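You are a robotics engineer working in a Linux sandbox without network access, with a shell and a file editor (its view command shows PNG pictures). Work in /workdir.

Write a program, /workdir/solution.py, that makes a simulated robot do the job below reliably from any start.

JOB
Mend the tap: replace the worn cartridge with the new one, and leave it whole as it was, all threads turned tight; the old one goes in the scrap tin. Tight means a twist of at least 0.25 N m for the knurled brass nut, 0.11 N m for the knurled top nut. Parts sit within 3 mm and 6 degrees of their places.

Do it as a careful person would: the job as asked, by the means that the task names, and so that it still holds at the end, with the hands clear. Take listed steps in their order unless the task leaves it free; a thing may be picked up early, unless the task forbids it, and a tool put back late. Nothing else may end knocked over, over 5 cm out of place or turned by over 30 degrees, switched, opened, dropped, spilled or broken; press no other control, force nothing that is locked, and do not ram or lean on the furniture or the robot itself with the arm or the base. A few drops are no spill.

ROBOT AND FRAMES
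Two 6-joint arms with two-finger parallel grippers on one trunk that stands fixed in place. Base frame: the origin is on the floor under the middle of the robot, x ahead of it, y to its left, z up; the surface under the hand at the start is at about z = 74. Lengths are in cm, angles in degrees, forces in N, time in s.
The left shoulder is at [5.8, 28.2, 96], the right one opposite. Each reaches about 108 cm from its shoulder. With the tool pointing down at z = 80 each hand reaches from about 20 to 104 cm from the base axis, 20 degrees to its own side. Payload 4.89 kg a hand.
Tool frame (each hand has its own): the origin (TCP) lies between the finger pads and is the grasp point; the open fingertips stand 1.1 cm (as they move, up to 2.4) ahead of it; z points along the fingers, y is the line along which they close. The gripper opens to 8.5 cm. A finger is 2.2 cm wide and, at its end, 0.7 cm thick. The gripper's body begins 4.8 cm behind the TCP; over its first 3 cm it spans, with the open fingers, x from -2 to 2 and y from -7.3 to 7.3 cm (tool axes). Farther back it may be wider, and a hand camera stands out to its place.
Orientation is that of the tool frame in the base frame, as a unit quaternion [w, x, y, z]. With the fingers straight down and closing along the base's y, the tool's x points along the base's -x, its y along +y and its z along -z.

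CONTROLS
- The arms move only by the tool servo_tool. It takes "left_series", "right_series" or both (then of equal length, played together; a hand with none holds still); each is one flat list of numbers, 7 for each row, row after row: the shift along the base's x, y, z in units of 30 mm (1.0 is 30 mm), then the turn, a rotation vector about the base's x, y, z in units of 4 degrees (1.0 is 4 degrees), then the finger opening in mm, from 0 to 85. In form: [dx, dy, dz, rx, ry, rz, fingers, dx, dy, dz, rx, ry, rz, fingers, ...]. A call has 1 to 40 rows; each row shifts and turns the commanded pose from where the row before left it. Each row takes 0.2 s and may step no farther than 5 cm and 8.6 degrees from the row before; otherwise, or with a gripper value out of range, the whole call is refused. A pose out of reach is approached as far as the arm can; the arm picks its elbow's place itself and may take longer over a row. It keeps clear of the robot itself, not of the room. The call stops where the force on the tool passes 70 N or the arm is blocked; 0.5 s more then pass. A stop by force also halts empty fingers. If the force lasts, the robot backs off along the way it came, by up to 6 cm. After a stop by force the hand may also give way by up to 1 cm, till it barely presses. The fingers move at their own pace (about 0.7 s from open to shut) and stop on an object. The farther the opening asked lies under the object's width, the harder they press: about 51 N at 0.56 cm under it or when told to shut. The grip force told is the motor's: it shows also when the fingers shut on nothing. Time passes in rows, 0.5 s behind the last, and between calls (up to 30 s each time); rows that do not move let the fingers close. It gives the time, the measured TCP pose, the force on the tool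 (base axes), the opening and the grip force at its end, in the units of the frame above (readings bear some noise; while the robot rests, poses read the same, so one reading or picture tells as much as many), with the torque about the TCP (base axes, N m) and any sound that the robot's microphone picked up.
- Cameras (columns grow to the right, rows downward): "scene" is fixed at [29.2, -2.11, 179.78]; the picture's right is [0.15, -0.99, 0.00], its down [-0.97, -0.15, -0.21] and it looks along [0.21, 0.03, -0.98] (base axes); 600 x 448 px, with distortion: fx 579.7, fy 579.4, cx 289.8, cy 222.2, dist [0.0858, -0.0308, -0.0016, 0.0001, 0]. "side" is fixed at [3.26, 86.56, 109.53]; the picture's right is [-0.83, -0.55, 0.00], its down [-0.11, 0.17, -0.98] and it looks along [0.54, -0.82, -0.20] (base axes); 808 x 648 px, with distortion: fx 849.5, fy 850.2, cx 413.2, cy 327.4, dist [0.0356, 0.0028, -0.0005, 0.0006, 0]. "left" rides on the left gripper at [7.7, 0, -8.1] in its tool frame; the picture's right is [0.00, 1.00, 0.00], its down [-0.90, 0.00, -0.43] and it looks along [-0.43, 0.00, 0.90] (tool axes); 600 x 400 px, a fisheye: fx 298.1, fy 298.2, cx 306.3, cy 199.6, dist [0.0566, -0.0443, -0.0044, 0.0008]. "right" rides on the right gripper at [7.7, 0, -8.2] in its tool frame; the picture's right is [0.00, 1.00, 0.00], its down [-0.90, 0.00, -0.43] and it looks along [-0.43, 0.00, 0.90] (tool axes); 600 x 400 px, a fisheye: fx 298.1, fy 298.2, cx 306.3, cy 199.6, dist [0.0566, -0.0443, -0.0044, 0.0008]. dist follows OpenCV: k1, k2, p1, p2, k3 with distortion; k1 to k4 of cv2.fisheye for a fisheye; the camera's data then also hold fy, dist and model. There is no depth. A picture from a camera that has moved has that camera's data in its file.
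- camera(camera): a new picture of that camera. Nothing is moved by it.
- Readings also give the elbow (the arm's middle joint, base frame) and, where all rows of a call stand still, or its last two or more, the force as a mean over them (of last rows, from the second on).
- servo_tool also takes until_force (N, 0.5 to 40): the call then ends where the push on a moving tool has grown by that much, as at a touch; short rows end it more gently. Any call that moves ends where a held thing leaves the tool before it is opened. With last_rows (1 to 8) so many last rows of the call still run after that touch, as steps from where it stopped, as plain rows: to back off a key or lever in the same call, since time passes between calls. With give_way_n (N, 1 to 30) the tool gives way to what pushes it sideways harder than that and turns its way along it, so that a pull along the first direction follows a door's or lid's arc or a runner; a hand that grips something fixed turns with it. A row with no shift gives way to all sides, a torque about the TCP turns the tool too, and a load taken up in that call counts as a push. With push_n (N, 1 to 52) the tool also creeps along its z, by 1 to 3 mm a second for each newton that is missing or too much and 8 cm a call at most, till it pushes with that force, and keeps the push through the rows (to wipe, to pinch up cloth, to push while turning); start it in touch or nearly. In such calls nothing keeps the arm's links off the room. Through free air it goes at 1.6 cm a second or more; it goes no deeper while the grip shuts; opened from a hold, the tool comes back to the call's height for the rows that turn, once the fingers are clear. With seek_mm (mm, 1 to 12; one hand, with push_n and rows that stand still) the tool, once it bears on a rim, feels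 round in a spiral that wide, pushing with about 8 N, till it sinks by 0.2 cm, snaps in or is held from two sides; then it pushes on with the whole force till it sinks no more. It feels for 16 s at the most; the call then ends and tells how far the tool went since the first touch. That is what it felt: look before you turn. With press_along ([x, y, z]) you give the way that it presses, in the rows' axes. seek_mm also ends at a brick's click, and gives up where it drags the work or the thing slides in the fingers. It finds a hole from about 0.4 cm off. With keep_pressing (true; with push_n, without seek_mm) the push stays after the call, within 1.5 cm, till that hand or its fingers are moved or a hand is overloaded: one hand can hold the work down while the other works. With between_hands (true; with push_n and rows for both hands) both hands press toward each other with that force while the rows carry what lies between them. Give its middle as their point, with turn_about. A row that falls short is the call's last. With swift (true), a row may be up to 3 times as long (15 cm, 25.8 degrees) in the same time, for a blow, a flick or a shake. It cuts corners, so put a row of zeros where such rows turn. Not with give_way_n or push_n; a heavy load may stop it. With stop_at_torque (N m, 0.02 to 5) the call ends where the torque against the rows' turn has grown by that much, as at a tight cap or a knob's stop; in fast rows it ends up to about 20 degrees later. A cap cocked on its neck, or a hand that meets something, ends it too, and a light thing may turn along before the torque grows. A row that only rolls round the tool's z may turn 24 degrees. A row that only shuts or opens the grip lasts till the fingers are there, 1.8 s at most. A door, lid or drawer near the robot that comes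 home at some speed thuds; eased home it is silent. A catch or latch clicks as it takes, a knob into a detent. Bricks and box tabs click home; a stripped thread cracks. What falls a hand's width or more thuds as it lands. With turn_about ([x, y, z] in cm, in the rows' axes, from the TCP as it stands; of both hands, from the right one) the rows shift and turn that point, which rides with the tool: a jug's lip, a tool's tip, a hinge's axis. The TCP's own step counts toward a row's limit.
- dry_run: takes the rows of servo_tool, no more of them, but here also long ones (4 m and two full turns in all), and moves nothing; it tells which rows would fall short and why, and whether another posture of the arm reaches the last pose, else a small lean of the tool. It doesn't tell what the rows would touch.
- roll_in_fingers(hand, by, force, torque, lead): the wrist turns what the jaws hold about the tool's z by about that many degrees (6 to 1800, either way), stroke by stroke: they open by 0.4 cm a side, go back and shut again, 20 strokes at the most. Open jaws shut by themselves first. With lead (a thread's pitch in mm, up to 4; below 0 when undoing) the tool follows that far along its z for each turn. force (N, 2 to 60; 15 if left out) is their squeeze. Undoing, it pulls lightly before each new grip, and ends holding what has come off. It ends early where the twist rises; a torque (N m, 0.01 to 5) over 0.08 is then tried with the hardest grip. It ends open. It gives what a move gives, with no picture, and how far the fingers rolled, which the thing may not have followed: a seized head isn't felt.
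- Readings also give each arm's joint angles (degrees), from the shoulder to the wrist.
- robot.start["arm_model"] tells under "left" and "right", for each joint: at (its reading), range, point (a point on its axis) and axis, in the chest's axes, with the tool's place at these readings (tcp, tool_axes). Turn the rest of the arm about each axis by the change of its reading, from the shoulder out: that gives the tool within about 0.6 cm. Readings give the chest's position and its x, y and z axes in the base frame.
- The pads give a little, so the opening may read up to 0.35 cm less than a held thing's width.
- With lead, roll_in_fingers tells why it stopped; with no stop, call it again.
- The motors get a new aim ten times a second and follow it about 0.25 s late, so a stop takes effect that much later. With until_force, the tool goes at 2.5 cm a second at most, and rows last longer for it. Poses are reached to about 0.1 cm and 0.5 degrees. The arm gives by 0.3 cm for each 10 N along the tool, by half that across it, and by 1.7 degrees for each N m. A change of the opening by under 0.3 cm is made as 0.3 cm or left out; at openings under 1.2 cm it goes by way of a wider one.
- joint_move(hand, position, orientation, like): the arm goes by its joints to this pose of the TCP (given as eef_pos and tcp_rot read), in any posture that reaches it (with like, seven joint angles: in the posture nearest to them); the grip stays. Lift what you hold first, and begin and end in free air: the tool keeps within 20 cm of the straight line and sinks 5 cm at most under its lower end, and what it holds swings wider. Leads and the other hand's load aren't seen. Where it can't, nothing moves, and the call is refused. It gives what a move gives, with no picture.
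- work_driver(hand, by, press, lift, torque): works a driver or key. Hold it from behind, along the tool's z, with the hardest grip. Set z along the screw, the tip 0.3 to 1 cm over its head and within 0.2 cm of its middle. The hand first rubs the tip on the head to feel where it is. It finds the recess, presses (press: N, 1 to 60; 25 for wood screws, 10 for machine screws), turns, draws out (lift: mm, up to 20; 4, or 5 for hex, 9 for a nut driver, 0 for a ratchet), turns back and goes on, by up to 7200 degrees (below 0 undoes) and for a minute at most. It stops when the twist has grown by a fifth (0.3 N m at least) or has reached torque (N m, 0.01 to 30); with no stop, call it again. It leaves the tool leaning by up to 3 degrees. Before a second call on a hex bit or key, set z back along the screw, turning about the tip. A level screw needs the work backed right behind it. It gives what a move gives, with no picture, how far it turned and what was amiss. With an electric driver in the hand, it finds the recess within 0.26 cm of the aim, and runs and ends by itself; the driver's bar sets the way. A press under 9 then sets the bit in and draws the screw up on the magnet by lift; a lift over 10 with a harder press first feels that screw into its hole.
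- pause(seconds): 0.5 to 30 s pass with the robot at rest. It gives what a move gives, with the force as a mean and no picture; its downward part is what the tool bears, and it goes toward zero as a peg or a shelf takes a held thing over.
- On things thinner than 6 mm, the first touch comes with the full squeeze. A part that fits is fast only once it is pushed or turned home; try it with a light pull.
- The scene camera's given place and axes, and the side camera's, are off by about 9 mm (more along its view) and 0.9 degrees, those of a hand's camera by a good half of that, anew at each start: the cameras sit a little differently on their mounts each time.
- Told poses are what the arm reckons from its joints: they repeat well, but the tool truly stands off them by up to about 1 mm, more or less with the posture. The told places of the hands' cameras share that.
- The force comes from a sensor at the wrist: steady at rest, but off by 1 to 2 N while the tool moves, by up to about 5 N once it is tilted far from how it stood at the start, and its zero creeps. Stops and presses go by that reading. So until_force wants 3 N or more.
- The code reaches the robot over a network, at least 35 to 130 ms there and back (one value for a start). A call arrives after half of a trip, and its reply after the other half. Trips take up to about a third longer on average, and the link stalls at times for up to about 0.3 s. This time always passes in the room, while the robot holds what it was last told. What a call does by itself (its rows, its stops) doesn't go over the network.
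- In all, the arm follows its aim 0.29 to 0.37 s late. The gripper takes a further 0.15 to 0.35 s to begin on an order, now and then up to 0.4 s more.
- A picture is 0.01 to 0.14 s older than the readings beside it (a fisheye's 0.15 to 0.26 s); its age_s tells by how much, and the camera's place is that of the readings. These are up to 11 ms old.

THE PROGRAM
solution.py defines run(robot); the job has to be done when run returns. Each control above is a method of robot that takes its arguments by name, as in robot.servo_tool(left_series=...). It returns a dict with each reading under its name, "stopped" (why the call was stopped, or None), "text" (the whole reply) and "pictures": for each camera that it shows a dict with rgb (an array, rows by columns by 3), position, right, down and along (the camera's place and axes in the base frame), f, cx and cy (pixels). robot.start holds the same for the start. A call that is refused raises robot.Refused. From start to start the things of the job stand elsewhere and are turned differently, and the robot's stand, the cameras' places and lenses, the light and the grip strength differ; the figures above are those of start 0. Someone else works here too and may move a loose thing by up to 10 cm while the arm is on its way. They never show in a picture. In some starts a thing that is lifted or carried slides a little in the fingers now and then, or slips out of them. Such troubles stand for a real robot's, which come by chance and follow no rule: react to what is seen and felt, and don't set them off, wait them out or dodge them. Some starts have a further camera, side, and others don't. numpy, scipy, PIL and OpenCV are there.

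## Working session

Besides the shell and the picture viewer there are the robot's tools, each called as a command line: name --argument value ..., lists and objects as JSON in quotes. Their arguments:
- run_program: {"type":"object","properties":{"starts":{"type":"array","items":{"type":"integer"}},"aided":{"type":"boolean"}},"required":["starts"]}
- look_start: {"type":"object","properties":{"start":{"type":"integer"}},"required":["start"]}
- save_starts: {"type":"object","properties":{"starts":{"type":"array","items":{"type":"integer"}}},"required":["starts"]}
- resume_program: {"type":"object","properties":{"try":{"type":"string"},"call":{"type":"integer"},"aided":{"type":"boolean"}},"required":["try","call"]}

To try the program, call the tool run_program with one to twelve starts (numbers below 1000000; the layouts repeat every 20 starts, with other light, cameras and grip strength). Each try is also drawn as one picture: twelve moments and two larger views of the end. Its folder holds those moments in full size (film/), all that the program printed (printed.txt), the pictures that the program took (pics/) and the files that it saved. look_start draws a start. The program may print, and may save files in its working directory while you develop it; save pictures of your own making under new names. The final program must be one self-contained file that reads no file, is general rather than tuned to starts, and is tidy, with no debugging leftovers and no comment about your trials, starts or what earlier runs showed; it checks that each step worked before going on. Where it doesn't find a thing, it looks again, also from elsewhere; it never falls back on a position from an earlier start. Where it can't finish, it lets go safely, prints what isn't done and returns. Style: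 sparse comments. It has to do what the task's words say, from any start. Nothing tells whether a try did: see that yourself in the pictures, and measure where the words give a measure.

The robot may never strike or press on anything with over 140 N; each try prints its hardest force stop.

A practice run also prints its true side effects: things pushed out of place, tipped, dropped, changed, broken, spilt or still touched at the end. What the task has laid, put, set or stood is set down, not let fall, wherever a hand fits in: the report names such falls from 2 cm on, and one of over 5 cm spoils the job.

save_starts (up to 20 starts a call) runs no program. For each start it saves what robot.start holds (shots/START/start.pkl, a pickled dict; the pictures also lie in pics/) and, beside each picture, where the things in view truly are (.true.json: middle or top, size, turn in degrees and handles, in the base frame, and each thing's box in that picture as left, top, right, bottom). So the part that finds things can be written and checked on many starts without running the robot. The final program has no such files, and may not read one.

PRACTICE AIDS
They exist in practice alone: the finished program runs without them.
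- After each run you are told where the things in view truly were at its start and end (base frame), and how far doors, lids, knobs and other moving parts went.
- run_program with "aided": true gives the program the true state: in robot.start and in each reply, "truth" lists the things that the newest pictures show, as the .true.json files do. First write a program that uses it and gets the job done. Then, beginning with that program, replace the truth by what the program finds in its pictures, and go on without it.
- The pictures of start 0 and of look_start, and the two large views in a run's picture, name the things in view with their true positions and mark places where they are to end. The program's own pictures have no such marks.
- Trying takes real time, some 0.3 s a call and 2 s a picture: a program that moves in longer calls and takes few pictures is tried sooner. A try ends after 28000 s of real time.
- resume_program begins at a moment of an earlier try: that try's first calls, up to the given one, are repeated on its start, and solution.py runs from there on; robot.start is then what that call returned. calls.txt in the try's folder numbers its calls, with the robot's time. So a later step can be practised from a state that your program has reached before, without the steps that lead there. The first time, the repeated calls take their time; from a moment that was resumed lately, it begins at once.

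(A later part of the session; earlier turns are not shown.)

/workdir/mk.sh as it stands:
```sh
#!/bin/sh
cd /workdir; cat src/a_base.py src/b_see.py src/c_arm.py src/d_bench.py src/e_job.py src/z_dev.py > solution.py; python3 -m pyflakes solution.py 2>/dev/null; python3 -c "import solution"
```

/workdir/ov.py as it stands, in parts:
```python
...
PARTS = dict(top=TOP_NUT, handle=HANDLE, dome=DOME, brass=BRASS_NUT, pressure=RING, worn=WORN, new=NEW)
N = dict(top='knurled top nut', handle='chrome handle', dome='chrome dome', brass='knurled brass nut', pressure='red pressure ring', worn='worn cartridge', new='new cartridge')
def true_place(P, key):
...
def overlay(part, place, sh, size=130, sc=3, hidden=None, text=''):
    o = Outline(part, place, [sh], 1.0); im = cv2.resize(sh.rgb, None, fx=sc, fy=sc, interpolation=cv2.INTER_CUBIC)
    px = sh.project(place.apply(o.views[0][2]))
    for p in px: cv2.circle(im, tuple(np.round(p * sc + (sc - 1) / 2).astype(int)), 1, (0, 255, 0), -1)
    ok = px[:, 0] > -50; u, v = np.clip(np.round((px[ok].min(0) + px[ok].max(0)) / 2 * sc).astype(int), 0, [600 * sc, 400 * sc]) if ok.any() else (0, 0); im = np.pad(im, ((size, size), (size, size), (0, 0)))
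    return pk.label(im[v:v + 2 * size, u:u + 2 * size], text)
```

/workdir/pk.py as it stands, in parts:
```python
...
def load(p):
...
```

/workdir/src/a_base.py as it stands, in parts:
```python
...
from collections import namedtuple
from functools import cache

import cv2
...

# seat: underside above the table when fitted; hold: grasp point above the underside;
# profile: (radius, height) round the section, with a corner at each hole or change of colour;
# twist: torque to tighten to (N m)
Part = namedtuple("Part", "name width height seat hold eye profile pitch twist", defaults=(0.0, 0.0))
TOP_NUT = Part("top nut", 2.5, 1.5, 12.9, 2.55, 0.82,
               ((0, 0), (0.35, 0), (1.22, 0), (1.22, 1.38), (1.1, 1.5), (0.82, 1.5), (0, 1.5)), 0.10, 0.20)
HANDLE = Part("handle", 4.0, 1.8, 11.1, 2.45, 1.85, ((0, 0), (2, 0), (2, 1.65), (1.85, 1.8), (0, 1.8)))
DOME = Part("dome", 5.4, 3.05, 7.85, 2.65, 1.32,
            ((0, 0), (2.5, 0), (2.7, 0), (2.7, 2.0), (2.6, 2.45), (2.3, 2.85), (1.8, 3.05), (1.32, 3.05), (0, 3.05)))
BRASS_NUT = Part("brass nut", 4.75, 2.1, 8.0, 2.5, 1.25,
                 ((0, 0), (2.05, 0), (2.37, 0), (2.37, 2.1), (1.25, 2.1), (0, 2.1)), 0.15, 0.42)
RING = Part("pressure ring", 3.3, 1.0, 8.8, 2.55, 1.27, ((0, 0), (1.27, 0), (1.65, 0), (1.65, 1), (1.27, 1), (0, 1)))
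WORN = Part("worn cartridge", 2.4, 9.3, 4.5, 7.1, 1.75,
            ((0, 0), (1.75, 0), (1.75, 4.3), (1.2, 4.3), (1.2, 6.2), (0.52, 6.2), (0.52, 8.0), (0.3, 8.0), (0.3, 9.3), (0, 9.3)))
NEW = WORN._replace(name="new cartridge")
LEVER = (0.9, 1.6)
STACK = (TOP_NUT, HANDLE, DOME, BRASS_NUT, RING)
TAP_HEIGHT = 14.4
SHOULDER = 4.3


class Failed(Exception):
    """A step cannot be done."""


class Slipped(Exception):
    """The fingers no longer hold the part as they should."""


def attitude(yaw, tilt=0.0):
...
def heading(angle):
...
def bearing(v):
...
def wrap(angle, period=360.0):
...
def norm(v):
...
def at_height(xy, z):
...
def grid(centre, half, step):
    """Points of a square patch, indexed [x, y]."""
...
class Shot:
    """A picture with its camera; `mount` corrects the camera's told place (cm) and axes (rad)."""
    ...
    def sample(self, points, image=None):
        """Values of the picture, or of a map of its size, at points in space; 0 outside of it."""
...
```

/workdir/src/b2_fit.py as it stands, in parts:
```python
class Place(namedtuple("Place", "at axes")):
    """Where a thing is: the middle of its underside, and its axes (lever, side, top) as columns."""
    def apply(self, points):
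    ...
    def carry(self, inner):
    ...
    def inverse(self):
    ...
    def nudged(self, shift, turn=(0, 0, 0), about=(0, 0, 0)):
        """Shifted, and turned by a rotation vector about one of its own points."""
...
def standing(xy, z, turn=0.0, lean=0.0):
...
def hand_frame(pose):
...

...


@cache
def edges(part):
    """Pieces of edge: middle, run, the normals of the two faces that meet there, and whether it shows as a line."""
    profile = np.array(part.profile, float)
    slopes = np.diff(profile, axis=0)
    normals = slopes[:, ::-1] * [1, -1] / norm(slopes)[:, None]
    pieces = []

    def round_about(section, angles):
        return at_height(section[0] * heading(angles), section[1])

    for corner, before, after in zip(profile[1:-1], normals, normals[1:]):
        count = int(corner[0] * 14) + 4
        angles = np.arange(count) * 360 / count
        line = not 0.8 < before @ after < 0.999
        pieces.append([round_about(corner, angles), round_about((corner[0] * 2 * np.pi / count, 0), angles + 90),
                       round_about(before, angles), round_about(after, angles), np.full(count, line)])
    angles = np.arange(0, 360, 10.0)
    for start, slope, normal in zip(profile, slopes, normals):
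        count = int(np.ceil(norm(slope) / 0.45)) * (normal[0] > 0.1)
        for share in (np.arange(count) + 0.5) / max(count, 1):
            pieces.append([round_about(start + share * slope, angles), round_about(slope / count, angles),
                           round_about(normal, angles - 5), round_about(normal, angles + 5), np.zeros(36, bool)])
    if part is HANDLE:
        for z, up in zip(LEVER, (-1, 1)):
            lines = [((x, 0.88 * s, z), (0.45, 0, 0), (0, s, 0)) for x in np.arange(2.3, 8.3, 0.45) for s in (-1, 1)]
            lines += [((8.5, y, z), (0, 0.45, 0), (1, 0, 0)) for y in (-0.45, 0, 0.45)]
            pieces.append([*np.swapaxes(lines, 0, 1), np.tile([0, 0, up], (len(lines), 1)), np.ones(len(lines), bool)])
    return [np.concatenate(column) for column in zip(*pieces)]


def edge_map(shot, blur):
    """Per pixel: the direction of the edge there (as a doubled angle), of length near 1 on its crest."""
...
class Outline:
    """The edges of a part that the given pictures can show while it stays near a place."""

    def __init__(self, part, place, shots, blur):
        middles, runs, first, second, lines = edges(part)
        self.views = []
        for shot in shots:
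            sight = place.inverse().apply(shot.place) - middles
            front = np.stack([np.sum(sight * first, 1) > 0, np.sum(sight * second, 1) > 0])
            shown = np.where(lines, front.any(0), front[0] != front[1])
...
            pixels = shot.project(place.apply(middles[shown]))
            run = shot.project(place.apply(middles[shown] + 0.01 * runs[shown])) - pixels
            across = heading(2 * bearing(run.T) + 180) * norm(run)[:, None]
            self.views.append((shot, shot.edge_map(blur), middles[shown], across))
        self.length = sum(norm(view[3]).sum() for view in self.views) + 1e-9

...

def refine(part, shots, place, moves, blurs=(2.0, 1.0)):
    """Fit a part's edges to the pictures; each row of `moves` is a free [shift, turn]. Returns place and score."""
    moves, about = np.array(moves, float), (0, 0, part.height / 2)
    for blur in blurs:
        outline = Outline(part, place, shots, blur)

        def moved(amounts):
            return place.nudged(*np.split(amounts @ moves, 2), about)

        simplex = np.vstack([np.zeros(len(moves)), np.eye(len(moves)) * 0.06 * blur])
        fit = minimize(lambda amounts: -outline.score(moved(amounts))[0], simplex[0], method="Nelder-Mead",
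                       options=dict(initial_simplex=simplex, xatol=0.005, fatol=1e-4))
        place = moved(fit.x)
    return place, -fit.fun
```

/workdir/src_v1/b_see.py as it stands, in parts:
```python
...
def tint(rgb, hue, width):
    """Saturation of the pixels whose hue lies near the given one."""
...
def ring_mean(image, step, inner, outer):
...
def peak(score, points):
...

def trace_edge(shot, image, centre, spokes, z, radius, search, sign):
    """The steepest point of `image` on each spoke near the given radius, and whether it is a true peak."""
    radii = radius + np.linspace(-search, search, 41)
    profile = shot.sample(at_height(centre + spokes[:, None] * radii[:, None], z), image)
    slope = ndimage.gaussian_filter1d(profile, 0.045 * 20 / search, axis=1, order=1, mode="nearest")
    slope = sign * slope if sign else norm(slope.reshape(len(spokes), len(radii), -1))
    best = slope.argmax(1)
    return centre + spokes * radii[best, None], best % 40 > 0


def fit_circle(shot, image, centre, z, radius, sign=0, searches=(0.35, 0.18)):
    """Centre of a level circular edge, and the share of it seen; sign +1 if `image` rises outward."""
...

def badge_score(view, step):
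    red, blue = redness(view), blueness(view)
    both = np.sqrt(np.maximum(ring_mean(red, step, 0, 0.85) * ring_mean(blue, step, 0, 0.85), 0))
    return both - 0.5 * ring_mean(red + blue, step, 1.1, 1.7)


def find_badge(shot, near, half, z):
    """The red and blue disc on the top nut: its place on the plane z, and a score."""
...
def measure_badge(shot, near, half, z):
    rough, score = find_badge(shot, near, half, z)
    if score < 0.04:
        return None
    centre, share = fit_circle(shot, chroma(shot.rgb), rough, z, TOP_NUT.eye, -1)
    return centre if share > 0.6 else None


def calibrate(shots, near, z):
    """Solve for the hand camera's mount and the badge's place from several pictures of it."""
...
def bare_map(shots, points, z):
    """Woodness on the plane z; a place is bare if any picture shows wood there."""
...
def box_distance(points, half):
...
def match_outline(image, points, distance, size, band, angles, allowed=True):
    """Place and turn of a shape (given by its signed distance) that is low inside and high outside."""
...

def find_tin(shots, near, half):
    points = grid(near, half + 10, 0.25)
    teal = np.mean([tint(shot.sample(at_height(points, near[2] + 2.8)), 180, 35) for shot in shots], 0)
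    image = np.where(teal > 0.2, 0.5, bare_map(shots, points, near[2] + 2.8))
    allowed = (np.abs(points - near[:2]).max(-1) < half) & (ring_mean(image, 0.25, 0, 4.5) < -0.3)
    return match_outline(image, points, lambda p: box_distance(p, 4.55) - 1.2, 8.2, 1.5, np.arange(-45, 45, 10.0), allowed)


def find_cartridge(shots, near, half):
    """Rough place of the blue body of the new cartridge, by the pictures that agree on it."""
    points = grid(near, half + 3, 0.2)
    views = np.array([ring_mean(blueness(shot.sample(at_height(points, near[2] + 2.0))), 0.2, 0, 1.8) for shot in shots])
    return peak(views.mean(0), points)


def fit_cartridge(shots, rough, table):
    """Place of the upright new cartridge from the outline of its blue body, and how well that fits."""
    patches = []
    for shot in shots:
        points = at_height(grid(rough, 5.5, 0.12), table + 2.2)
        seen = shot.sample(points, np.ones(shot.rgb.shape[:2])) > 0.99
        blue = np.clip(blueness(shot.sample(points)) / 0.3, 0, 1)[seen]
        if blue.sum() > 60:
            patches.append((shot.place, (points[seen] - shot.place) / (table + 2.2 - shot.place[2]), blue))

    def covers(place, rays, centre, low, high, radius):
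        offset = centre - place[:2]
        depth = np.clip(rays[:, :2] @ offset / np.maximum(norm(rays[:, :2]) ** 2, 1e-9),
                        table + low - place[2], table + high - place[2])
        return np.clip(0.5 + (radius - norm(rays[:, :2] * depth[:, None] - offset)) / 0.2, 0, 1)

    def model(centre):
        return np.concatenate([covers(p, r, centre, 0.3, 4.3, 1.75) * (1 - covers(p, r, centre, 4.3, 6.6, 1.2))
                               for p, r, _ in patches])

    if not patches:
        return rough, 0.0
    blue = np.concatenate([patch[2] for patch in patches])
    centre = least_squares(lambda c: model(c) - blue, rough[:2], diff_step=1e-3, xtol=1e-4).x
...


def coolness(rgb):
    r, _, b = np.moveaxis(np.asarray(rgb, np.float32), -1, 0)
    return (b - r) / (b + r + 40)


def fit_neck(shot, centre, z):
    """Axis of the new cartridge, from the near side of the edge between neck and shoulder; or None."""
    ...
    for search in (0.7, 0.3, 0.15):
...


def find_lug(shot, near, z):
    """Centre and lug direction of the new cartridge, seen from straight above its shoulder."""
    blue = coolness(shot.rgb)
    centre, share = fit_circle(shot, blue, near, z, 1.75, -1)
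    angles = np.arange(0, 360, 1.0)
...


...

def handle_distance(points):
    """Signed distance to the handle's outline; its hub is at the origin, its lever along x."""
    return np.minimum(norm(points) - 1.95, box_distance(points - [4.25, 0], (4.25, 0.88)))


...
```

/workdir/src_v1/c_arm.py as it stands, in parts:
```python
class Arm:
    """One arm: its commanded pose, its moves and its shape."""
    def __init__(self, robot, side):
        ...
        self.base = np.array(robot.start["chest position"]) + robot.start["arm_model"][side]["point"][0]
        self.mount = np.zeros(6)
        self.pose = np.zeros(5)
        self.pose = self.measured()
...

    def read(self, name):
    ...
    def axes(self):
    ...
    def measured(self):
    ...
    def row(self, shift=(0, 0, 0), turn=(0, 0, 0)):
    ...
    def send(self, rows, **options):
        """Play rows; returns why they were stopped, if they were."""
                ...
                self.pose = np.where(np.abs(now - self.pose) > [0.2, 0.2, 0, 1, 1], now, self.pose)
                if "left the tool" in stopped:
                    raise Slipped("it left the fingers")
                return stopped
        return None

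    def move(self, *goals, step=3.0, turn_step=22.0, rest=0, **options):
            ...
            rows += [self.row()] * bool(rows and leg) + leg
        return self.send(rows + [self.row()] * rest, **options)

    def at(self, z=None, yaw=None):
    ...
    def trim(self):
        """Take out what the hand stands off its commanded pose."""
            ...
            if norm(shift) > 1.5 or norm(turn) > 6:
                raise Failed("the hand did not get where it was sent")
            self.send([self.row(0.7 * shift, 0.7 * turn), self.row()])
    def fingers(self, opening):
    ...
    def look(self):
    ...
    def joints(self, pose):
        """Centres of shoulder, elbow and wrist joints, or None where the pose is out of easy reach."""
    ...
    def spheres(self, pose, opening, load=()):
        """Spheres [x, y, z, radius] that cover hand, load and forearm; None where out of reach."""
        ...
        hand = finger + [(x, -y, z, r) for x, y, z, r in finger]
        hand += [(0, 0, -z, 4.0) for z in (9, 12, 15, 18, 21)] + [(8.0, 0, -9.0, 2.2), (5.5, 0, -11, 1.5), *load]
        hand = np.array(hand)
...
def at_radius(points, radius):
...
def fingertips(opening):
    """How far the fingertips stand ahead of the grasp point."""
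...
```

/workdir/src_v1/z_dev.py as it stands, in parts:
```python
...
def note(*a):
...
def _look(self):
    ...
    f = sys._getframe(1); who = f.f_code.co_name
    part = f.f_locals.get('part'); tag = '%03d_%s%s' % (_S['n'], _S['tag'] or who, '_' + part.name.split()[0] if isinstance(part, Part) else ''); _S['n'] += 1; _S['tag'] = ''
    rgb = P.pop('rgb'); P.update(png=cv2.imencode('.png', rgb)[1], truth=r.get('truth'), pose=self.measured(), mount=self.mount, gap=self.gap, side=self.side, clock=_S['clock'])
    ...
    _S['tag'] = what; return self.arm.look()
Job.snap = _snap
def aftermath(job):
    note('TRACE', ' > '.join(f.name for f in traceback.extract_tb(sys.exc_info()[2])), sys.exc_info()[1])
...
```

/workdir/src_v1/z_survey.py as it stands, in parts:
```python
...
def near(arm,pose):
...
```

View /workdir/v/m.png

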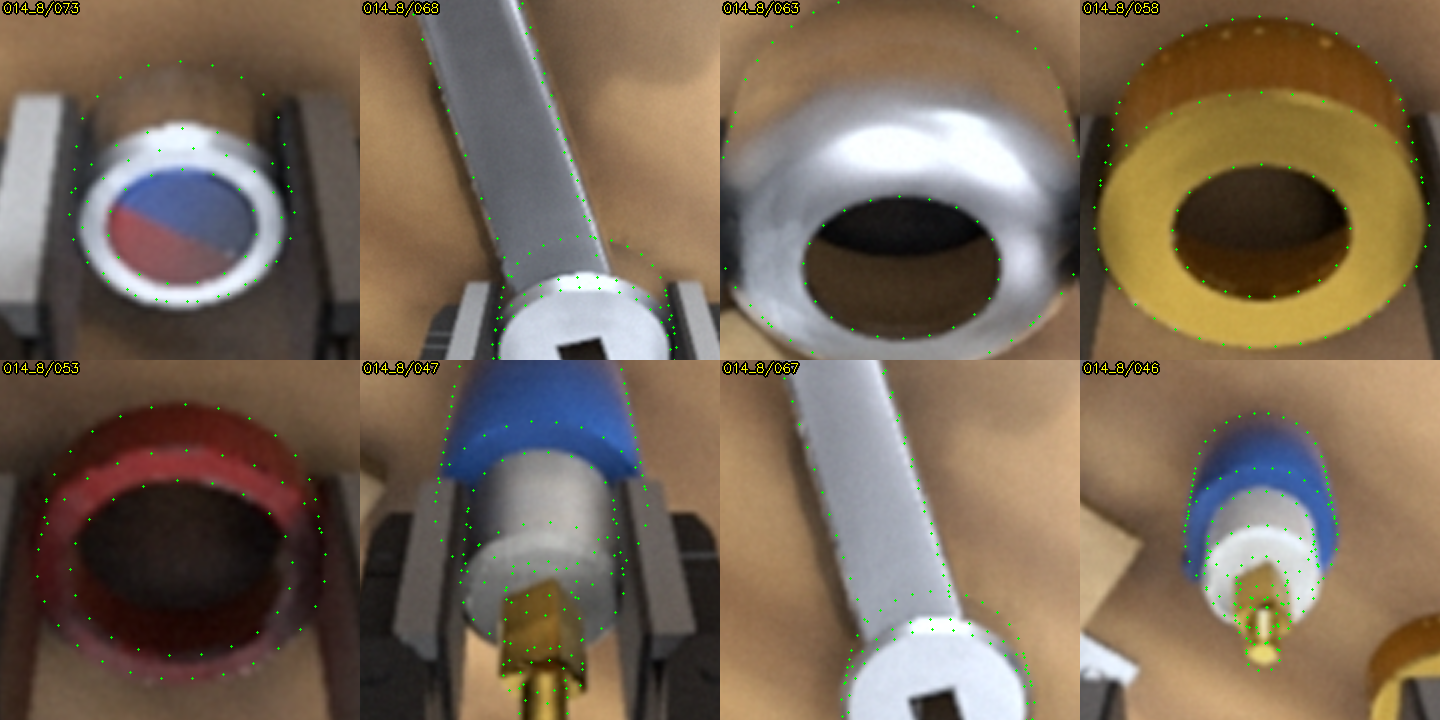

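```bash
cd /workdir; python3 - <<'E'
def sub(f, a, b):
    s = open(f).read(); assert s.count(a) == 1, (f, a, s.count(a)); open(f, 'w').write(s.replace(a, b))
f='src/b2_fit.py'
sub(f, '''            if hidden:
                shown &= ~hidden(shot, place.apply(middles))
''', '''            way = middles + sight / norm(sight)[:, None] * np.array([0.3, 0.7, 1.2, 2, 3, 4.5])[:, None, None]
            shown &= np.all(norm(way[..., :2]) > girth(part, way[..., 2]) - 0.08, 0)
''')
sub(f, 'place, shots, maps, hidden=None):', 'place, shots, blur):')
sub(f, 'for shot, image in zip(shots, maps):', 'for shot in shots:')
sub(f, 'self.views.append((shot, image,', 'self.views.append((shot, shot.edge_map(blur),')
sub(f, 'moves, hidden=None, blurs', 'moves, blurs')
sub(f, '[shot.edge_map(blur) for shot in shots], hidden)', 'blur)')
sub(f, '@cache\ndef edges', '''def girth(part, z):
    """Outer radius of a part at some height above its underside."""
    radii, heights = np.transpose(part.profile)
    return np.interp(z, heights, radii)


@cache
def edges''')
sub('ov.py', 'Outline(part, place, [sh], [None], hidden)', 'Outline(part, place, [sh], 1.0)')
sub('src/a_base.py', '(1.25, 0), (1.25, 1.35), (1.1, 1.5)', '(1.22, 0), (1.22, 1.38), (1.1, 1.5)')
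E
cat > t_acc.py <<'E'
from ov import *
import glob, collections, multiprocessing as mp
def one(f):
    w = f.split('/')[-1][:-3].split('_')
    if w[1] not in ('see', 'gripped', 'lifted', 'carried', 'over'): return
    P = pk.load(f); k = w[2]; part = PARTS[k]; p0 = true_place(P, k)
    if p0 is None or [t for t in P['truth'] if t['name'] == N[k]][0]['tilt'] > 1: return
    sh = Shot(P, P['mount']); rng = np.random.default_rng(len(f) + int(w[0]))
    if w[1] == 'see':
        s = p0.nudged([*rng.uniform(-.15, .15, 2), 0], [0, 0, rng.uniform(-1, 1)])
        p, sc = refine(part, [sh], s, [[1,0,0,0,0,0],[0,1,0,0,0,0]] + [[0,0,0,0,0,15]] * (part is HANDLE))
        return ('see', k), [*(p.at - p0.at)[:2], (p.at - p0.at)[:2] @ heading(P['pose'][3]), wrap(p.turn - p0.turn) * (k == 'handle'), sc], f
    A = attitude(*P['pose'][3:])
    p, sc = refine(part, [sh], p0, [[*A[:, 0], 0, 0, 0], [*A[:, 2], 0, 0, 0], [0, 0, 0, *(20 * A[:, 1])]])
    d = (p.apply([0, 0, part.height / 2]) - p0.apply([0, 0, part.height / 2])) @ A
    return ('hand', k), [d[0], d[2], Rotation.from_matrix(p.axes @ p0.axes.T).as_rotvec(degrees=True) @ A[:, 1], 0, sc], f
if __name__ == '__main__':
    R = collections.defaultdict(list)
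    for r in mp.Pool(8).map(one, sorted(glob.glob('runs/01[34]_start*/*.pk'))):
        if r: R[r[0]].append(r[1])
    for k in sorted(R):
        a = np.array(R[k]); print(k, len(a), 'mean', a.mean(0), 'sd', a.std(0), 'max', np.abs(a).max(0)[:4], 'minscore %.2f' % a[:, 4].min())
E
nproc; time OMP_NUM_THREADS=1 python3 t_acc.py
```

```text
2
('hand', 'brass') 59 mean [-0.06  0.06  0.36  0.    0.51] sd [0.07 0.1  1.64 0.   0.06] max [0.24 0.38 3.09 0.  ] minscore 0.35
('hand', 'dome') 56 mean [ 0.   -0.1  -0.29  0.    0.51] sd [0.08 0.1  1.2  0.   0.07] max [0.23 0.28 2.75 0.  ] minscore 0.30
('hand', 'handle') 36 mean [-0.13  0.11 -1.71  0.    0.44] sd [0.1  0.11 1.6  0.   0.04] max [0.52 0.46 5.23 0.  ] minscore 0.31
('hand', 'new') 70 mean [-0.16  0.19  0.65  0.    0.34] sd [0.16 0.24 1.59 0.   0.04] max [0.68 1.14 7.35 0.  ] minscore 0.27
('hand', 'pressure') 64 mean [-0.03  0.05 -1.51  0.    0.5 ] sd [0.15 0.24 2.41 0.   0.07] max [0.52 0.91 6.18 0.  ] minscore 0.35
('hand', 'top') 51 mean [-0.17  0.21 -2.74  0.    0.52] sd [0.38 0.46 6.47 0.   0.06] max [ 1.67  1.74 31.79  0.  ] minscore 0.36
('hand', 'worn') 37 mean [-0.33  0.27  1.21  0.    0.31] sd [0.4  0.45 3.89 0.   0.03] max [ 1.37  1.62 12.    0.  ] minscore 0.26
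('see', 'brass') 22 mean [ 0.01 -0.02  0.    0.    0.66] sd [0.07 0.06 0.08 0.   0.03] max [0.12 0.13 0.16 0.  ] minscore 0.59
('see', 'dome') 20 mean [0.04 0.01 0.04 0.   0.65] sd [0.08 0.04 0.08 0.   0.03] max [0.22 0.07 0.22 0.  ] minscore 0.60
('see', 'handle') 18 mean [ 0.01 -0.02 -0.01 -0.27  0.54] sd [0.06 0.05 0.06 0.53 0.03] max [0.1  0.14 0.14 1.18] minscore 0.50
('see', 'new') 25 mean [0.02 0.02 0.04 0.   0.48] sd [0.08 0.05 0.08 0.   0.02] max [0.21 0.13 0.21 0.  ] minscore 0.44
('see', 'pressure') 23 mean [-0.02 -0.03 -0.02  0.    0.68] sd [0.06 0.05 0.07 0.   0.02] max [0.2 0.1 0.2 0. ] minscore 0.65
('see', 'top') 18 mean [-0.01 -0.04 -0.04  0.    0.64] sd [0.06 0.04 0.05 0.   0.02] max [0.14 0.13 0.12 0.  ] minscore 0.60
real	0m23.555s
user	0m43.013s
sys	0m2.880s
```

```bash
cd /workdir; python3 - <<'E'
import re
def sub(f, a, b):
    s = open(f).read(); assert s.count(a) == 1, (f, a, s.count(a)); open(f, 'w').write(s.replace(a, b))
def cut(f, a, b):
    s = open(f).read(); i = s.index(a); j = s.index(b, i) if b else len(s); open(f, 'w').write(s[:i] + s[j:])
f = 'src/b_see.py'
cut(f, 'def fit_cartridge', 'def coolness'); cut(f, 'def fit_neck', 'def find_lug'); cut(f, '\n\ndef handle_distance', None)
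s = open(f).read(); i = s.index('def trace_edge'); j = s.index('def badge_score')
open(f, 'w').write(s[:i] + '''def fit_circle(shot, image, centre, z, radius):
    """Centre of a level disc that stands out in `image`, and the share of its edge that is seen."""
    spokes = heading(np.arange(0, 360, 6.0))
    centre, share = np.array(centre[:2], float), 0.0
    for search in (0.35, 0.18):
        radii = radius + np.linspace(-search, search, 41)
        profile = shot.sample(at_height(centre + spokes[:, None] * radii[:, None], z), image)
        best = ndimage.gaussian_filter1d(profile, 0.9 / search, axis=1, order=1, mode="nearest").argmin(1)
        edge = centre + spokes * radii[best, None]
        fit = least_squares(lambda v: np.append(norm(edge - v[:2]) - v[2], v[2] - radius), [*centre, radius],
                            loss="cauchy", f_scale=0.03)
        centre = fit.x[:2]
        share = np.mean((np.abs(fit.fun[:-1]) < 0.07) & (best % 40 > 0))
    return centre, share


''' + s[j:])
sub(f, 'rough, z, TOP_NUT.eye, -1)', 'rough, z, BADGE)')
sub(f, 'near, z, 1.75, -1)', 'near, z, 1.75)')
f = 'src/a_base.py'
s = open(f).read(); i = s.index('# seat: underside'); j = s.index('class Failed')
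open(f, 'w').write(s[:i] + '''# seat: underside above the table when fitted; hold: grasp point above the underside;
# profile: (radius, height) round the section, with a corner at each hole or change of colour;
# twist: torque to tighten to (N m)
Part = namedtuple("Part", "name width height seat hold profile pitch twist", defaults=(0.0, 0.0))
TOP_NUT = Part("top nut", 2.5, 1.5, 12.9, 2.55,
               ((0, 0), (0.35, 0), (1.22, 0), (1.22, 1.38), (1.1, 1.5), (0.82, 1.5), (0, 1.5)), 0.10, 0.19)
HANDLE = Part("handle", 4.0, 1.8, 11.1, 2.45, ((0, 0), (2, 0), (2, 1.65), (1.85, 1.8), (0, 1.8)))
DOME = Part("dome", 5.4, 3.05, 7.85, 2.65,
            ((0, 0), (2.5, 0), (2.7, 0), (2.7, 2.0), (2.6, 2.45), (2.3, 2.85), (1.8, 3.05), (1.32, 3.05), (0, 3.05)))
BRASS_NUT = Part("brass nut", 4.75, 2.1, 8.0, 2.5,
                 ((0, 0), (2.05, 0), (2.37, 0), (2.37, 2.1), (1.25, 2.1), (0, 2.1)), 0.15, 0.40)
RING = Part("pressure ring", 3.3, 1.0, 8.8, 2.55, ((0, 0), (1.27, 0), (1.65, 0), (1.65, 1), (1.27, 1), (0, 1)))
WORN = Part("worn cartridge", 2.4, 9.3, 4.5, 7.1,
            ((0, 0), (1.75, 0), (1.75, 4.3), (1.2, 4.3), (1.2, 6.2), (0.52, 6.2), (0.52, 8), (0.3, 8), (0.3, 9.3), (0, 9.3)))
NEW = WORN._replace(name="new cartridge")
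STACK = (TOP_NUT, HANDLE, DOME, BRASS_NUT, RING)
TAP_HEIGHT = 14.4
BADGE = 0.82
SHOULDER, NECK_TOP = 4.3, 6.2
LEVER = (0.9, 1.6)
TIN_FLOOR = 0.35


''' + s[j:])
sub(f, '''class Failed(Exception):
    """A step cannot be done."""


class Slipped(Exception):
    """The fingers no longer hold the part as they should."""
''', '''class Failed(Exception):
    """The job cannot be finished."""


class Setback(Exception):
    """Something is not as expected; the step can be tried again after a fresh look."""
''')
f = 'src/c_arm.py'
sub(f, '''                if "left the tool" in stopped:
                    raise Slipped("it left the fingers")
''', '')
sub(f, '''        return self.send(rows + [self.row()] * rest, **options)
''', '''        stopped = self.send(rows + [self.row()] * rest, **options)
        if stopped and "left the tool" in stopped:
            if self.loaded:
                raise Setback("it slipped out of the fingers")
            return self.move(goals[-1], step=step, turn_step=turn_step, rest=rest, **options)
        return stopped
''')
sub(f, "        self.mount = np.zeros(6)\n", "        self.mount, self.loaded = np.zeros(6), False\n")
sub(f, 'raise Failed("the hand did not get', 'raise Setback("the hand did not get')
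sub(f, "[(0, 0, -z, 4.0) for z in (9, 12, 15, 18, 21)] + [(8.0, 0, -9.0, 2.2), (5.5, 0, -11, 1.5), *load]",
       "[(x, y, -z, 2.4) for x in (-2.7, 2.2) for y in (-2, 2) for z in (10.2, 13)]\n        hand += [(0, 0, -z, 4.2) for z in (9.3, 15, 18, 21)] + [(8.0, 0, -9.0, 2.2), (5.5, 0, -11, 1.5), *load]")
E
cat >> src/b2_fit.py <<'E'


@cache
def shape(part):
    """Points all over the surface of a part."""
    profile = np.array(part.profile, float)
    sections = np.concatenate([np.linspace(a, b, int(norm(b - a) / 0.5) + 2)[1:] for a, b in zip(profile, profile[1:])])
    rings = [at_height(r * heading(np.linspace(0, 360, 4 * int(r * 3.5) + 4, endpoint=False)), z) for r, z in sections]
    lever = [(x, y, z) for x in np.arange(2, 8.6, 0.5) for y in (-0.88, 0, 0.88) for z in LEVER]
    return np.concatenate(rings + [lever] * (part is HANDLE))


def middle(part):
    return np.array([2.5 if part is HANDLE else 0, 0, min(part.height / 2, 3.3)])


def resting(part, spot, turn=0.0, lean=0.0):
    """The place of a part that lies with its middle over a spot."""
    axes = standing(spot, 0, turn, lean).axes
    return Place(at_height(spot[:2] - (axes @ middle(part))[:2], spot[2] - (shape(part) @ axes[2]).min()), axes)


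def scan(part, shots, place, shifts, blur=2.0):
    """The best of the given shifts of a place, and its score."""
    shifts = np.reshape(shifts, (-1, 3))
    scores = Outline(part, place, shots, blur).score(place, shifts)
    return place.nudged(shifts[scores.argmax()]), scores.max()


def follow(part, shots, place, half=1.0, blurs=(2.0, 1.0)):
    """Exact place of a part that lies about where it is thought to, and a score."""
    place, _ = scan(part, shots, place, at_height(grid((0, 0), half, 0.2), 0.0), blurs[0])
    turns = part is HANDLE or 20 < place.lean < 160
    return refine(part, shots, place, FREE[[0, 1, 5][:2 + turns]], blurs)


def locate(part, shots, spot, half, step, blurs=(2.0, 1.0)):
    """Place of a part that has come to rest near a spot in any way, and a score."""
    if part is HANDLE:
        ways = [(turn, lean) for lean in (0, 180) for turn in range(0, 360, 8)]
    else:
        ways = [(0, 0)] + [(0, 180)] * (part is not RING and part.height < 5)
        ways += [(turn, 90) for turn in range(0, 180 if part is RING else 360, 8 if part.height > 5 else 15)]
    shifts = at_height(grid((0, 0), half, step), 0.0)
    rough = sorted((scan(part, shots, resting(part, spot, *way), shifts, blurs[0]) for way in ways), key=lambda r: -r[1])
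    return max((refine(part, shots, place, FREE, blurs) for place, _ in rough[:4]), key=lambda r: r[1])


def locate_perched(part, shots, tap):
    """Place of a part that lies about level somewhere on top of the tap, and a score."""
    shifts = at_height(grid((0, 0), 2.4 if part is TOP_NUT else 1.0, 0.2), 0.0)
    turns = range(0, 360, 8) if part is HANDLE else [180]
    rough = [scan(part, shots, standing(tap, tap[2] + z, turn), shifts)
             for z in np.arange(part.seat, min(part.seat + 4.5, 14), 0.3) for turn in turns]
    return refine(part, shots, max(rough, key=lambda r: r[1])[0], FREE)


def changes(before, after, points):
    """How much the look of each place differs between two rounds of pictures from the same poses."""
    total = count = 0
    for pair in zip(before, after):
        seen = np.all([shot.sample(points, np.ones(shot.rgb.shape[:2])) > 0.99 for shot in pair], 0)
        old, new = (np.log(shot.sample(points, cv2.GaussianBlur(shot.rgb, (0, 0), 1.0)) + 25) for shot in pair)
        new -= np.median((new - old)[seen], 0)
        beyond = new - np.clip(new, ndimage.minimum_filter(old, (3, 3, 1)), ndimage.maximum_filter(old, (3, 3, 1)))
        total = total + seen * np.clip((np.ptp(beyond, axis=-1) + 0.4 * np.abs(beyond).mean(-1) - 0.04) / 0.2, 0, 1)
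        count = count + seen
    return total / np.maximum(count, 1.5)
E
python3 - <<'E'
f='/workdir/src/b2_fit.py'; s=open(f).read()
s=s.replace('''def refine(part''','''FREE = np.diag([1, 1, 1, 20, 20, 20.0])


def refine(part''').replace("np.array(moves, float), (0, 0, part.height / 2)","np.array(moves, float), middle(part)")
open(f,'w').write(s)
E
cat > src/d_bench.py <<'E'


def prism(distance, size, low, high, lid=True):
    """Points on the side and top of an upright prism, given by the signed distance to its outline."""
    points = grid((0, 0), size, 0.35).reshape(-1, 2)
    depth = distance(points)
    rim = points[(depth <= 0.05) & (depth > -0.3)]
    layers = [at_height(rim, z) for z in np.linspace(low, high, int((high - low) / 0.6) + 2)]
    return np.concatenate(layers + [at_height(points[depth <= -0.3][::2], high)] * lid)


def cylinder(radius, low, high):
    return prism(lambda p: norm(p) - radius, radius + 0.4, low, high)


def block(centre, half, low, high):
    return prism(lambda p: box_distance(p, half), max(half) + 0.4, low, high) + [*centre, 0]


def tin_distance(points):
    return box_distance(points, 4.55) - 1.2


def shifted(pose, shift):
    return pose + [*shift, 0, 0]


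def raised(pose, by):
    return shifted(pose, (0, 0, by))


def grip_pose(part, place, yaw, tilt=0.0):
    """The hand's pose for taking an upright part from above."""
    pads = place.apply([0, 0, part.hold - 1.6 + 0.012 * abs(tilt)])
    return np.array([*(pads - 1.6 * attitude(yaw, tilt)[:, 2]), yaw, tilt])


def finger_drop(tilt):
    """How far a finger reaches below the middle of its tip."""
    return 1.1 * abs(np.sin(np.radians(tilt)))


def pinch_pose(part, place, yaw, tilt, final_tilt):
    """The hand's pose that covers most of a part's wall, with the fingers off the table at both tilts."""
    axes = attitude(yaw, tilt)
    wall = place.apply(at_height(np.zeros((12, 2)), np.linspace(0.05, {DOME: 2.0}.get(part, min(part.height, 3.3)), 12)))
    centre = wall.mean(0)
    wall, body = (wall - centre) @ axes, (place.apply(shape(part)) - centre) @ axes
    tips = np.insert(grid((0, 0), 2.0, 0.1).reshape(-1, 2), 1, 0, axis=1)

    def sunk(angle):
        up = attitude(0, angle)[2]
        return np.maximum((body @ up).min() + 0.18 - tips @ up + finger_drop(angle), 0)

    cover = np.mean((np.abs(wall[:, 0] - tips[:, :1]) < 0.95) & (wall[:, 2] < tips[:, 2:] - 0.15), 1)
    best = tips[np.argmax(cover - 20 * sunk(tilt) - 1.5 * sunk(final_tilt) - 0.1 * norm(tips - [0, 0, 1]))]
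    return np.array([*(centre + axes @ (best - [0, 0, fingertips(thickness(part))])), yaw, tilt])


def thickness(part):
    return max(part.width, 2 * girth(part, 0.5))


class Grasp:
    """A part in the fingers: the hand's pose when it took it, the width held and the way out."""

    def __init__(self, part, place, pose, width=None):
        self.part, self.pose, self.width = part, pose, width or part.width
        self.inside = hand_frame(pose).inverse().carry(place)
        self.opening = self.width + 1.8
        self.load = at_radius(self.inside.apply(shape(part)[::3]), 0.1)
        self.way = [(0, 0, HOVER)]

    def place_at(self, pose):
        return hand_frame(pose).carry(self.inside)

    def pose_over(self, spot, yaw, tilt):
        """The hand's pose in which the part, or else a finger, comes down on a spot."""
        place = self.place_at(np.array([0, 0, 0, yaw, tilt]))
        finger = -fingertips(self.width) * np.cos(np.radians(tilt)) - finger_drop(tilt)
        lowest = min(place.apply(shape(self.part))[:, 2].min(), finger)
        return np.array([*(spot[:2] - place.apply(middle(self.part))[:2]), spot[2] - lowest, yaw, tilt])


class Bench:
    """What stands where: point clouds to keep clear of, and the bare wood."""

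    def __init__(self, tap):
        self.tap = np.array(tap, float)
        self.clouds, self.places, self.trees = {}, {}, {}
        self.points = grid(self.tap + [0, 4, 0], 42, 0.5)
        self.bare = np.zeros(self.points.shape[:2], bool)
        self.put("tap", standing(tap, tap[2]), np.concatenate([
            cylinder(2.7, 0, 7.85), cylinder(2.1, 7.85, 8.8), block((-6.2, 0), (3.8, 1.25), 3, 7.0),
            block((0, 0), (4.5, 4.5), 0.7, 0.9), block((0, 0), (1.1, 6.8), 0.4, 0.5)]))
        for part in (*STACK, WORN):
            self.put(part, self.seat(part))

    @property
    def table(self):
        return self.tap[2]

    def seat(self, part):
        return standing(self.tap, self.table + part.seat, 180)

    def on_tap(self, thing):
        place = self.places.get(thing)
        return place is not None and norm((place.at - self.tap)[:2]) < 3 and (thing == "tap" or place.at[2] > self.table + 4)

    def in_tin(self, points):
        return "tin" in self.places and np.all(tin_distance(self.places["tin"].inverse().apply(points)[..., :2]) < 0.3)

    def put(self, thing, place, points=None):
        self.places[thing] = place
        self.clouds[thing] = place.apply(shape(thing) if points is None else points)
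        self.trees.clear()

    def remove(self, thing):
        self.clouds.pop(thing, None)
        self.trees.clear()
        return self.places.pop(thing, None)

    def put_leaflet(self, centre, angle):
        rise, across = np.meshgrid(np.linspace(0, 1, 44), np.linspace(-21, 21, 50))
        panels = [np.stack([foot + (0.45 - foot) * rise, across, 28.7 * rise], -1).reshape(-1, 3) for foot in (-7.5, 7.25)]
        self.put("leaflet", standing(centre, self.table, angle), np.concatenate(panels))

    def put_wall(self, centre, angle):
        run, rise = np.meshgrid(np.arange(0, 60, 1.0), np.arange(0, 55, 1.0))
        faces = [np.stack([0 * run - 12, run - 22, rise], -1), np.stack([run / 2 - 12, 0 * run - 22, rise], -1)]
        self.put("wall", standing(centre, self.table, angle), np.concatenate(faces).reshape(-1, 3))

    def put_tin(self, centre, angle):
        self.put("tin", standing(centre, self.table, angle), prism(tin_distance, 6, 0.4, 2.8, lid=False))

    def clearance(self, spheres, ignore=()):
        if spheres is None:
            return -9.0
        if ignore not in self.trees:
            clouds = [cloud for thing, cloud in self.clouds.items() if thing not in ignore]
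            self.trees[ignore] = cKDTree(np.concatenate(clouds + [np.zeros((1, 3))]))
        distance = self.trees[ignore].query(spheres[:, :3], distance_upper_bound=9)[0]
        large = spheres[spheres[:, 3] > 1]
        return float(min(np.min(distance - spheres[:, 3]), 1.0 + np.min(large[:, 2] - large[:, 3]) - self.table, 3.0))

    def cells(self, points):
        cells = np.round((np.asarray(points)[..., :2] - self.points[0, 0]) / 0.5).astype(int)
        return tuple(np.clip(cells, 0, len(self.points) - 1).T)

    def covered(self, things):
        covered = np.zeros_like(self.bare)
        for thing in things:
            footprint = np.zeros_like(covered)
            footprint[self.cells(self.clouds[thing])] = True
            covered |= ndimage.binary_fill_holes(footprint | ndimage.binary_closing(footprint, np.ones((3, 3))))
        return covered

    def room(self):
        """For each place, the distance to the nearest thing or edge."""
        return 0.5 * ndimage.distance_transform_edt(self.bare & ~self.covered(self.clouds))

    def free_spots(self, radius):
        """Free places for a part, those near the tap and away from the table's edge first."""
        room = self.room()
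        edge = self.points[np.argmax(self.bare.mean(1) > 0.25), 0, 0]
        cost = norm(self.points - self.tap[:2]) + 2.0 * np.maximum(edge + 10 - self.points[..., 0], 0)
        cost += 2.5 * np.maximum(radius + 4.5 - room, 0)
        good = ((room > radius + 1.6) & (self.points[..., 0] > edge + radius + 2.5))[::3, ::3]
        return at_height(self.points[::3, ::3][good][np.argsort(cost[::3, ::3][good])], self.table)

    def tin_spots(self):
        return self.places["tin"].apply(at_height(sorted(grid((0, 0), 2.7, 0.9).reshape(-1, 2), key=norm), TIN_FLOOR))
E
cat > src/e_job.py <<'E'


class Worker:
    """The arm at the bench: getting about, looking, and moving loose parts."""

    def __init__(self, robot):
        self.robot = robot
        self.arms = [Arm(robot, side) for side in ("right", "left")]
        self.arm, self.bench, self.grasp, self.first_views = self.arms[0], None, None, []

    # ---- getting about ----

    def margin(self, pose, opening=None, load=None, ignore=()):
        if opening is None:
            opening = self.grasp.width if self.grasp else self.arm.opening
        if load is None:
            load = self.grasp.load if self.grasp else ()
        return self.bench.clearance(self.arm.spheres(pose, opening, load), ignore)

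    def sweep(self, path, enough, **options):
        """Least clearance along a path; the search ends once it is under `enough`."""
        poses = [path[0]]
        for a, b in zip(path, path[1:]):
            poses += list(np.linspace(a, b, int(max(norm(b[:3] - a[:3]) / 1.2, norm(b[3:] - a[3:]) / 8)) + 2)[1:])
        least = 3.0
        for pose in poses[::4] + poses:
            least = min(least, self.margin(pose, **options))
            if least < enough:
                break
        return least

    def route(self, goal):
        start = self.arm.pose
        aside = np.array([*heading(bearing(goal - start) + 90), 0, 0, 0])
        paths = [[start, goal]]
        for rise in (0, 2, 4, 7, 10, 14, 19, 25):
            up, over = (raised(p, max(start[2], goal[2]) + rise - p[2]) for p in (start, goal))
            for bow in (0, 6, -6, 12, -12, 20, -20):
                between = (up + over) / 2 + bow * aside
                for via in (between, between * [1, 1, 1, 1, 0])[:1 + bool(between[4])]:
                    paths += [[start, *a, via, *b, goal] for a in ([], [up]) for b in ([], [over])]
        paths.sort(key=lambda path: norm(np.diff(path, axis=0)[:, :3] * [1, 1, 1.5]).sum())
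        ends = min(self.margin(start), self.margin(goal))
        for margin in np.minimum((1.6, 0.6), ends - 0.15):
            for path in paths:
                if self.sweep(path, margin) >= margin:
                    return path[1:]
        raise Setback("there is no free way for the hand")

    def go(self, goal, trim=False):
        if self.margin(goal) < 0.1:
            raise Setback("the hand has no room where it should go")
        if self.arm.move(*self.route(goal), step=2.5 if self.grasp else 3.0, rest=2):
            raise Setback("the hand met something on its way")
        if trim:
            self.arm.trim()
        self.check_grip()

    def within_reach(self, pose):
        """The pose, drawn toward the shoulder and tilted outward until the arm reaches it."""
        pose = np.array(pose, float)
        for _ in range(40):
            if self.arm.joints(pose) is not None:
                break
            pose += [*(-0.7 * heading(bearing(pose[:2] - self.arm.base[:2]))), 0, 0, 1.5]
        return pose

    def back_off(self):
        """Get the empty hand out of a tight spot, the way that leaves it most room."""
        arm = self.arm
        if self.margin(arm.pose) < 2.0 or arm.pose[2] < self.bench.table + HOVER:
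            ways = [np.array([0, 0, HOVER]), -HOVER * attitude(*arm.pose[3:])[:, 2]]
            room = [np.mean([self.margin(shifted(arm.pose, way * share)) for share in (0.3, 0.6, 1)]) for way in ways]
            arm.move(shifted(arm.pose, ways[np.argmax(room)]), step=1.0)

    # ---- looking ----

    def find_tap(self):
        table = 74.0
        for arm in self.arms:
            arm.move(arm.at(z=table + 42))
        for x, y, tilt in ((46, 16, 20), (50, 24, 35), (42, 14, 0), (55, 14, 25)):
            for arm in self.arms:
                arm.move([x, -y * arm.inward, table + 42, 0, tilt], rest=2)
            shots = [arm.look() for arm in self.arms] + [Shot(self.robot.camera(camera="scene")["pictures"]["scene"])]
            found = [find_badge(shot, (72, 0), 40, table + TAP_HEIGHT) for shot in shots]
            found = [centre for centre, score in found if score > 0.025]
            for a, b in combinations(found, 2):
                if norm(a - b) < 4.5:
                    return at_height((a + b) / 2, table)
        raise Failed("the tap is not to be seen")

    def overview(self, poses):
        self.arm.opening = 6.0
        shots = []
        for pose in poses:
            if self.bench:
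                self.go(pose)
            else:
                self.arm.move(pose, rest=2)
            shots.append(self.arm.look())
        return shots

    def map_bench(self, shots):
        bench = self.bench
        wood = bare_map(shots, bench.points, bench.table) > -0.5
        bench.bare = ndimage.binary_opening(ndimage.binary_closing(wood, np.ones((2, 2))))
        for finder, put, least in ((find_leaflet, bench.put_leaflet, 0.25), (find_wall, bench.put_wall, 0.15),
                                   (find_tin, bench.put_tin, 0.5)):
            centre, angle, score = finder(shots, bench.tap)
            note(finder.__name__, centre, angle, score)  # DEV
            if score > least:
                put(centre, angle)
            elif finder is find_tin:
                bench.remove("tin")

    def set_up(self, tap, shots):
        self.bench = Bench(tap)
        self.map_bench(shots)
        centre, score = find_cartridge(shots, tap)
        if score > 0.08:
            self.bench.put(NEW, follow(NEW, shots, standing(centre, tap[2]), 1.6, (1.2, 0.8))[0])

    def survey(self):
        tap = self.find_tap()
        spans = [norm(tap[:2] - arm.base[:2]) for arm in self.arms]
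        if spans[0] > 87.3 and spans[1] < spans[0]:
            self.arms.reverse()
        self.arm, idle = self.arms
        idle.move([32, -48 * idle.inward, tap[2] + 42, 0, 0])
        self.view_poses = [self.within_reach([*(tap + offset), yaw, 5]) for *offset, yaw in VIEWS]
        shots = self.first_views = self.overview(self.view_poses)
        badges = [measure_badge(shot, tap, 4, tap[2] + TAP_HEIGHT) for shot in shots]
        tap[:2] = np.mean([b for b in badges if b is not None] or [tap[:2]], 0)
        self.set_up(tap, shots)

        close = []
        for dx, dy, dz, yaw in ((0, -9, 27, 0), (0, 0, 22.5, 60), (0, 0, 22.5, 120), (0, 0, 18.5, 120), (-3, -4, 20.5, 90),
                                (-2, -3, 19, 15), (0, 0, 18.5, 15), (0, 0, 21, 45)):
            pose = self.within_reach([*(tap + [dx, dy, dz]), yaw, 0])
            if self.margin(pose) > 0.8:
                self.go(pose)
                close.append(self.arm.look())
        for touched in (False, True):
            solved = calibrate(shots + close, tap, tap[2] + TAP_HEIGHT)
            if solved is None:
                raise Setback("the top nut cannot be measured")
            self.arm.mount, tap[:2] = solved
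            self.set_up(tap, shots)
            if not touched:
                tap[2] += self.feel(TAP_HEIGHT, 0.0)

    def refresh(self, parts):
        """Look the bench over, and find again each of the parts that is not where it was."""
        bench = self.bench
        shots = self.overview(self.view_poses[:3])
        self.map_bench(shots)
        last = {}
        for part in parts:
            if part not in bench.places:
                last[part] = None
            elif not bench.on_tap(part):
                score = follow(part, shots, bench.places[part], 0.4, (1.0,))[1]
                note("still", part.name, score)  # DEV
                if score < 0.27:
                    last[part] = bench.remove(part)
        for part, place in last.items():
            bench.put(part, self.search(part, shots, place))

    def close_looks(self, spot):
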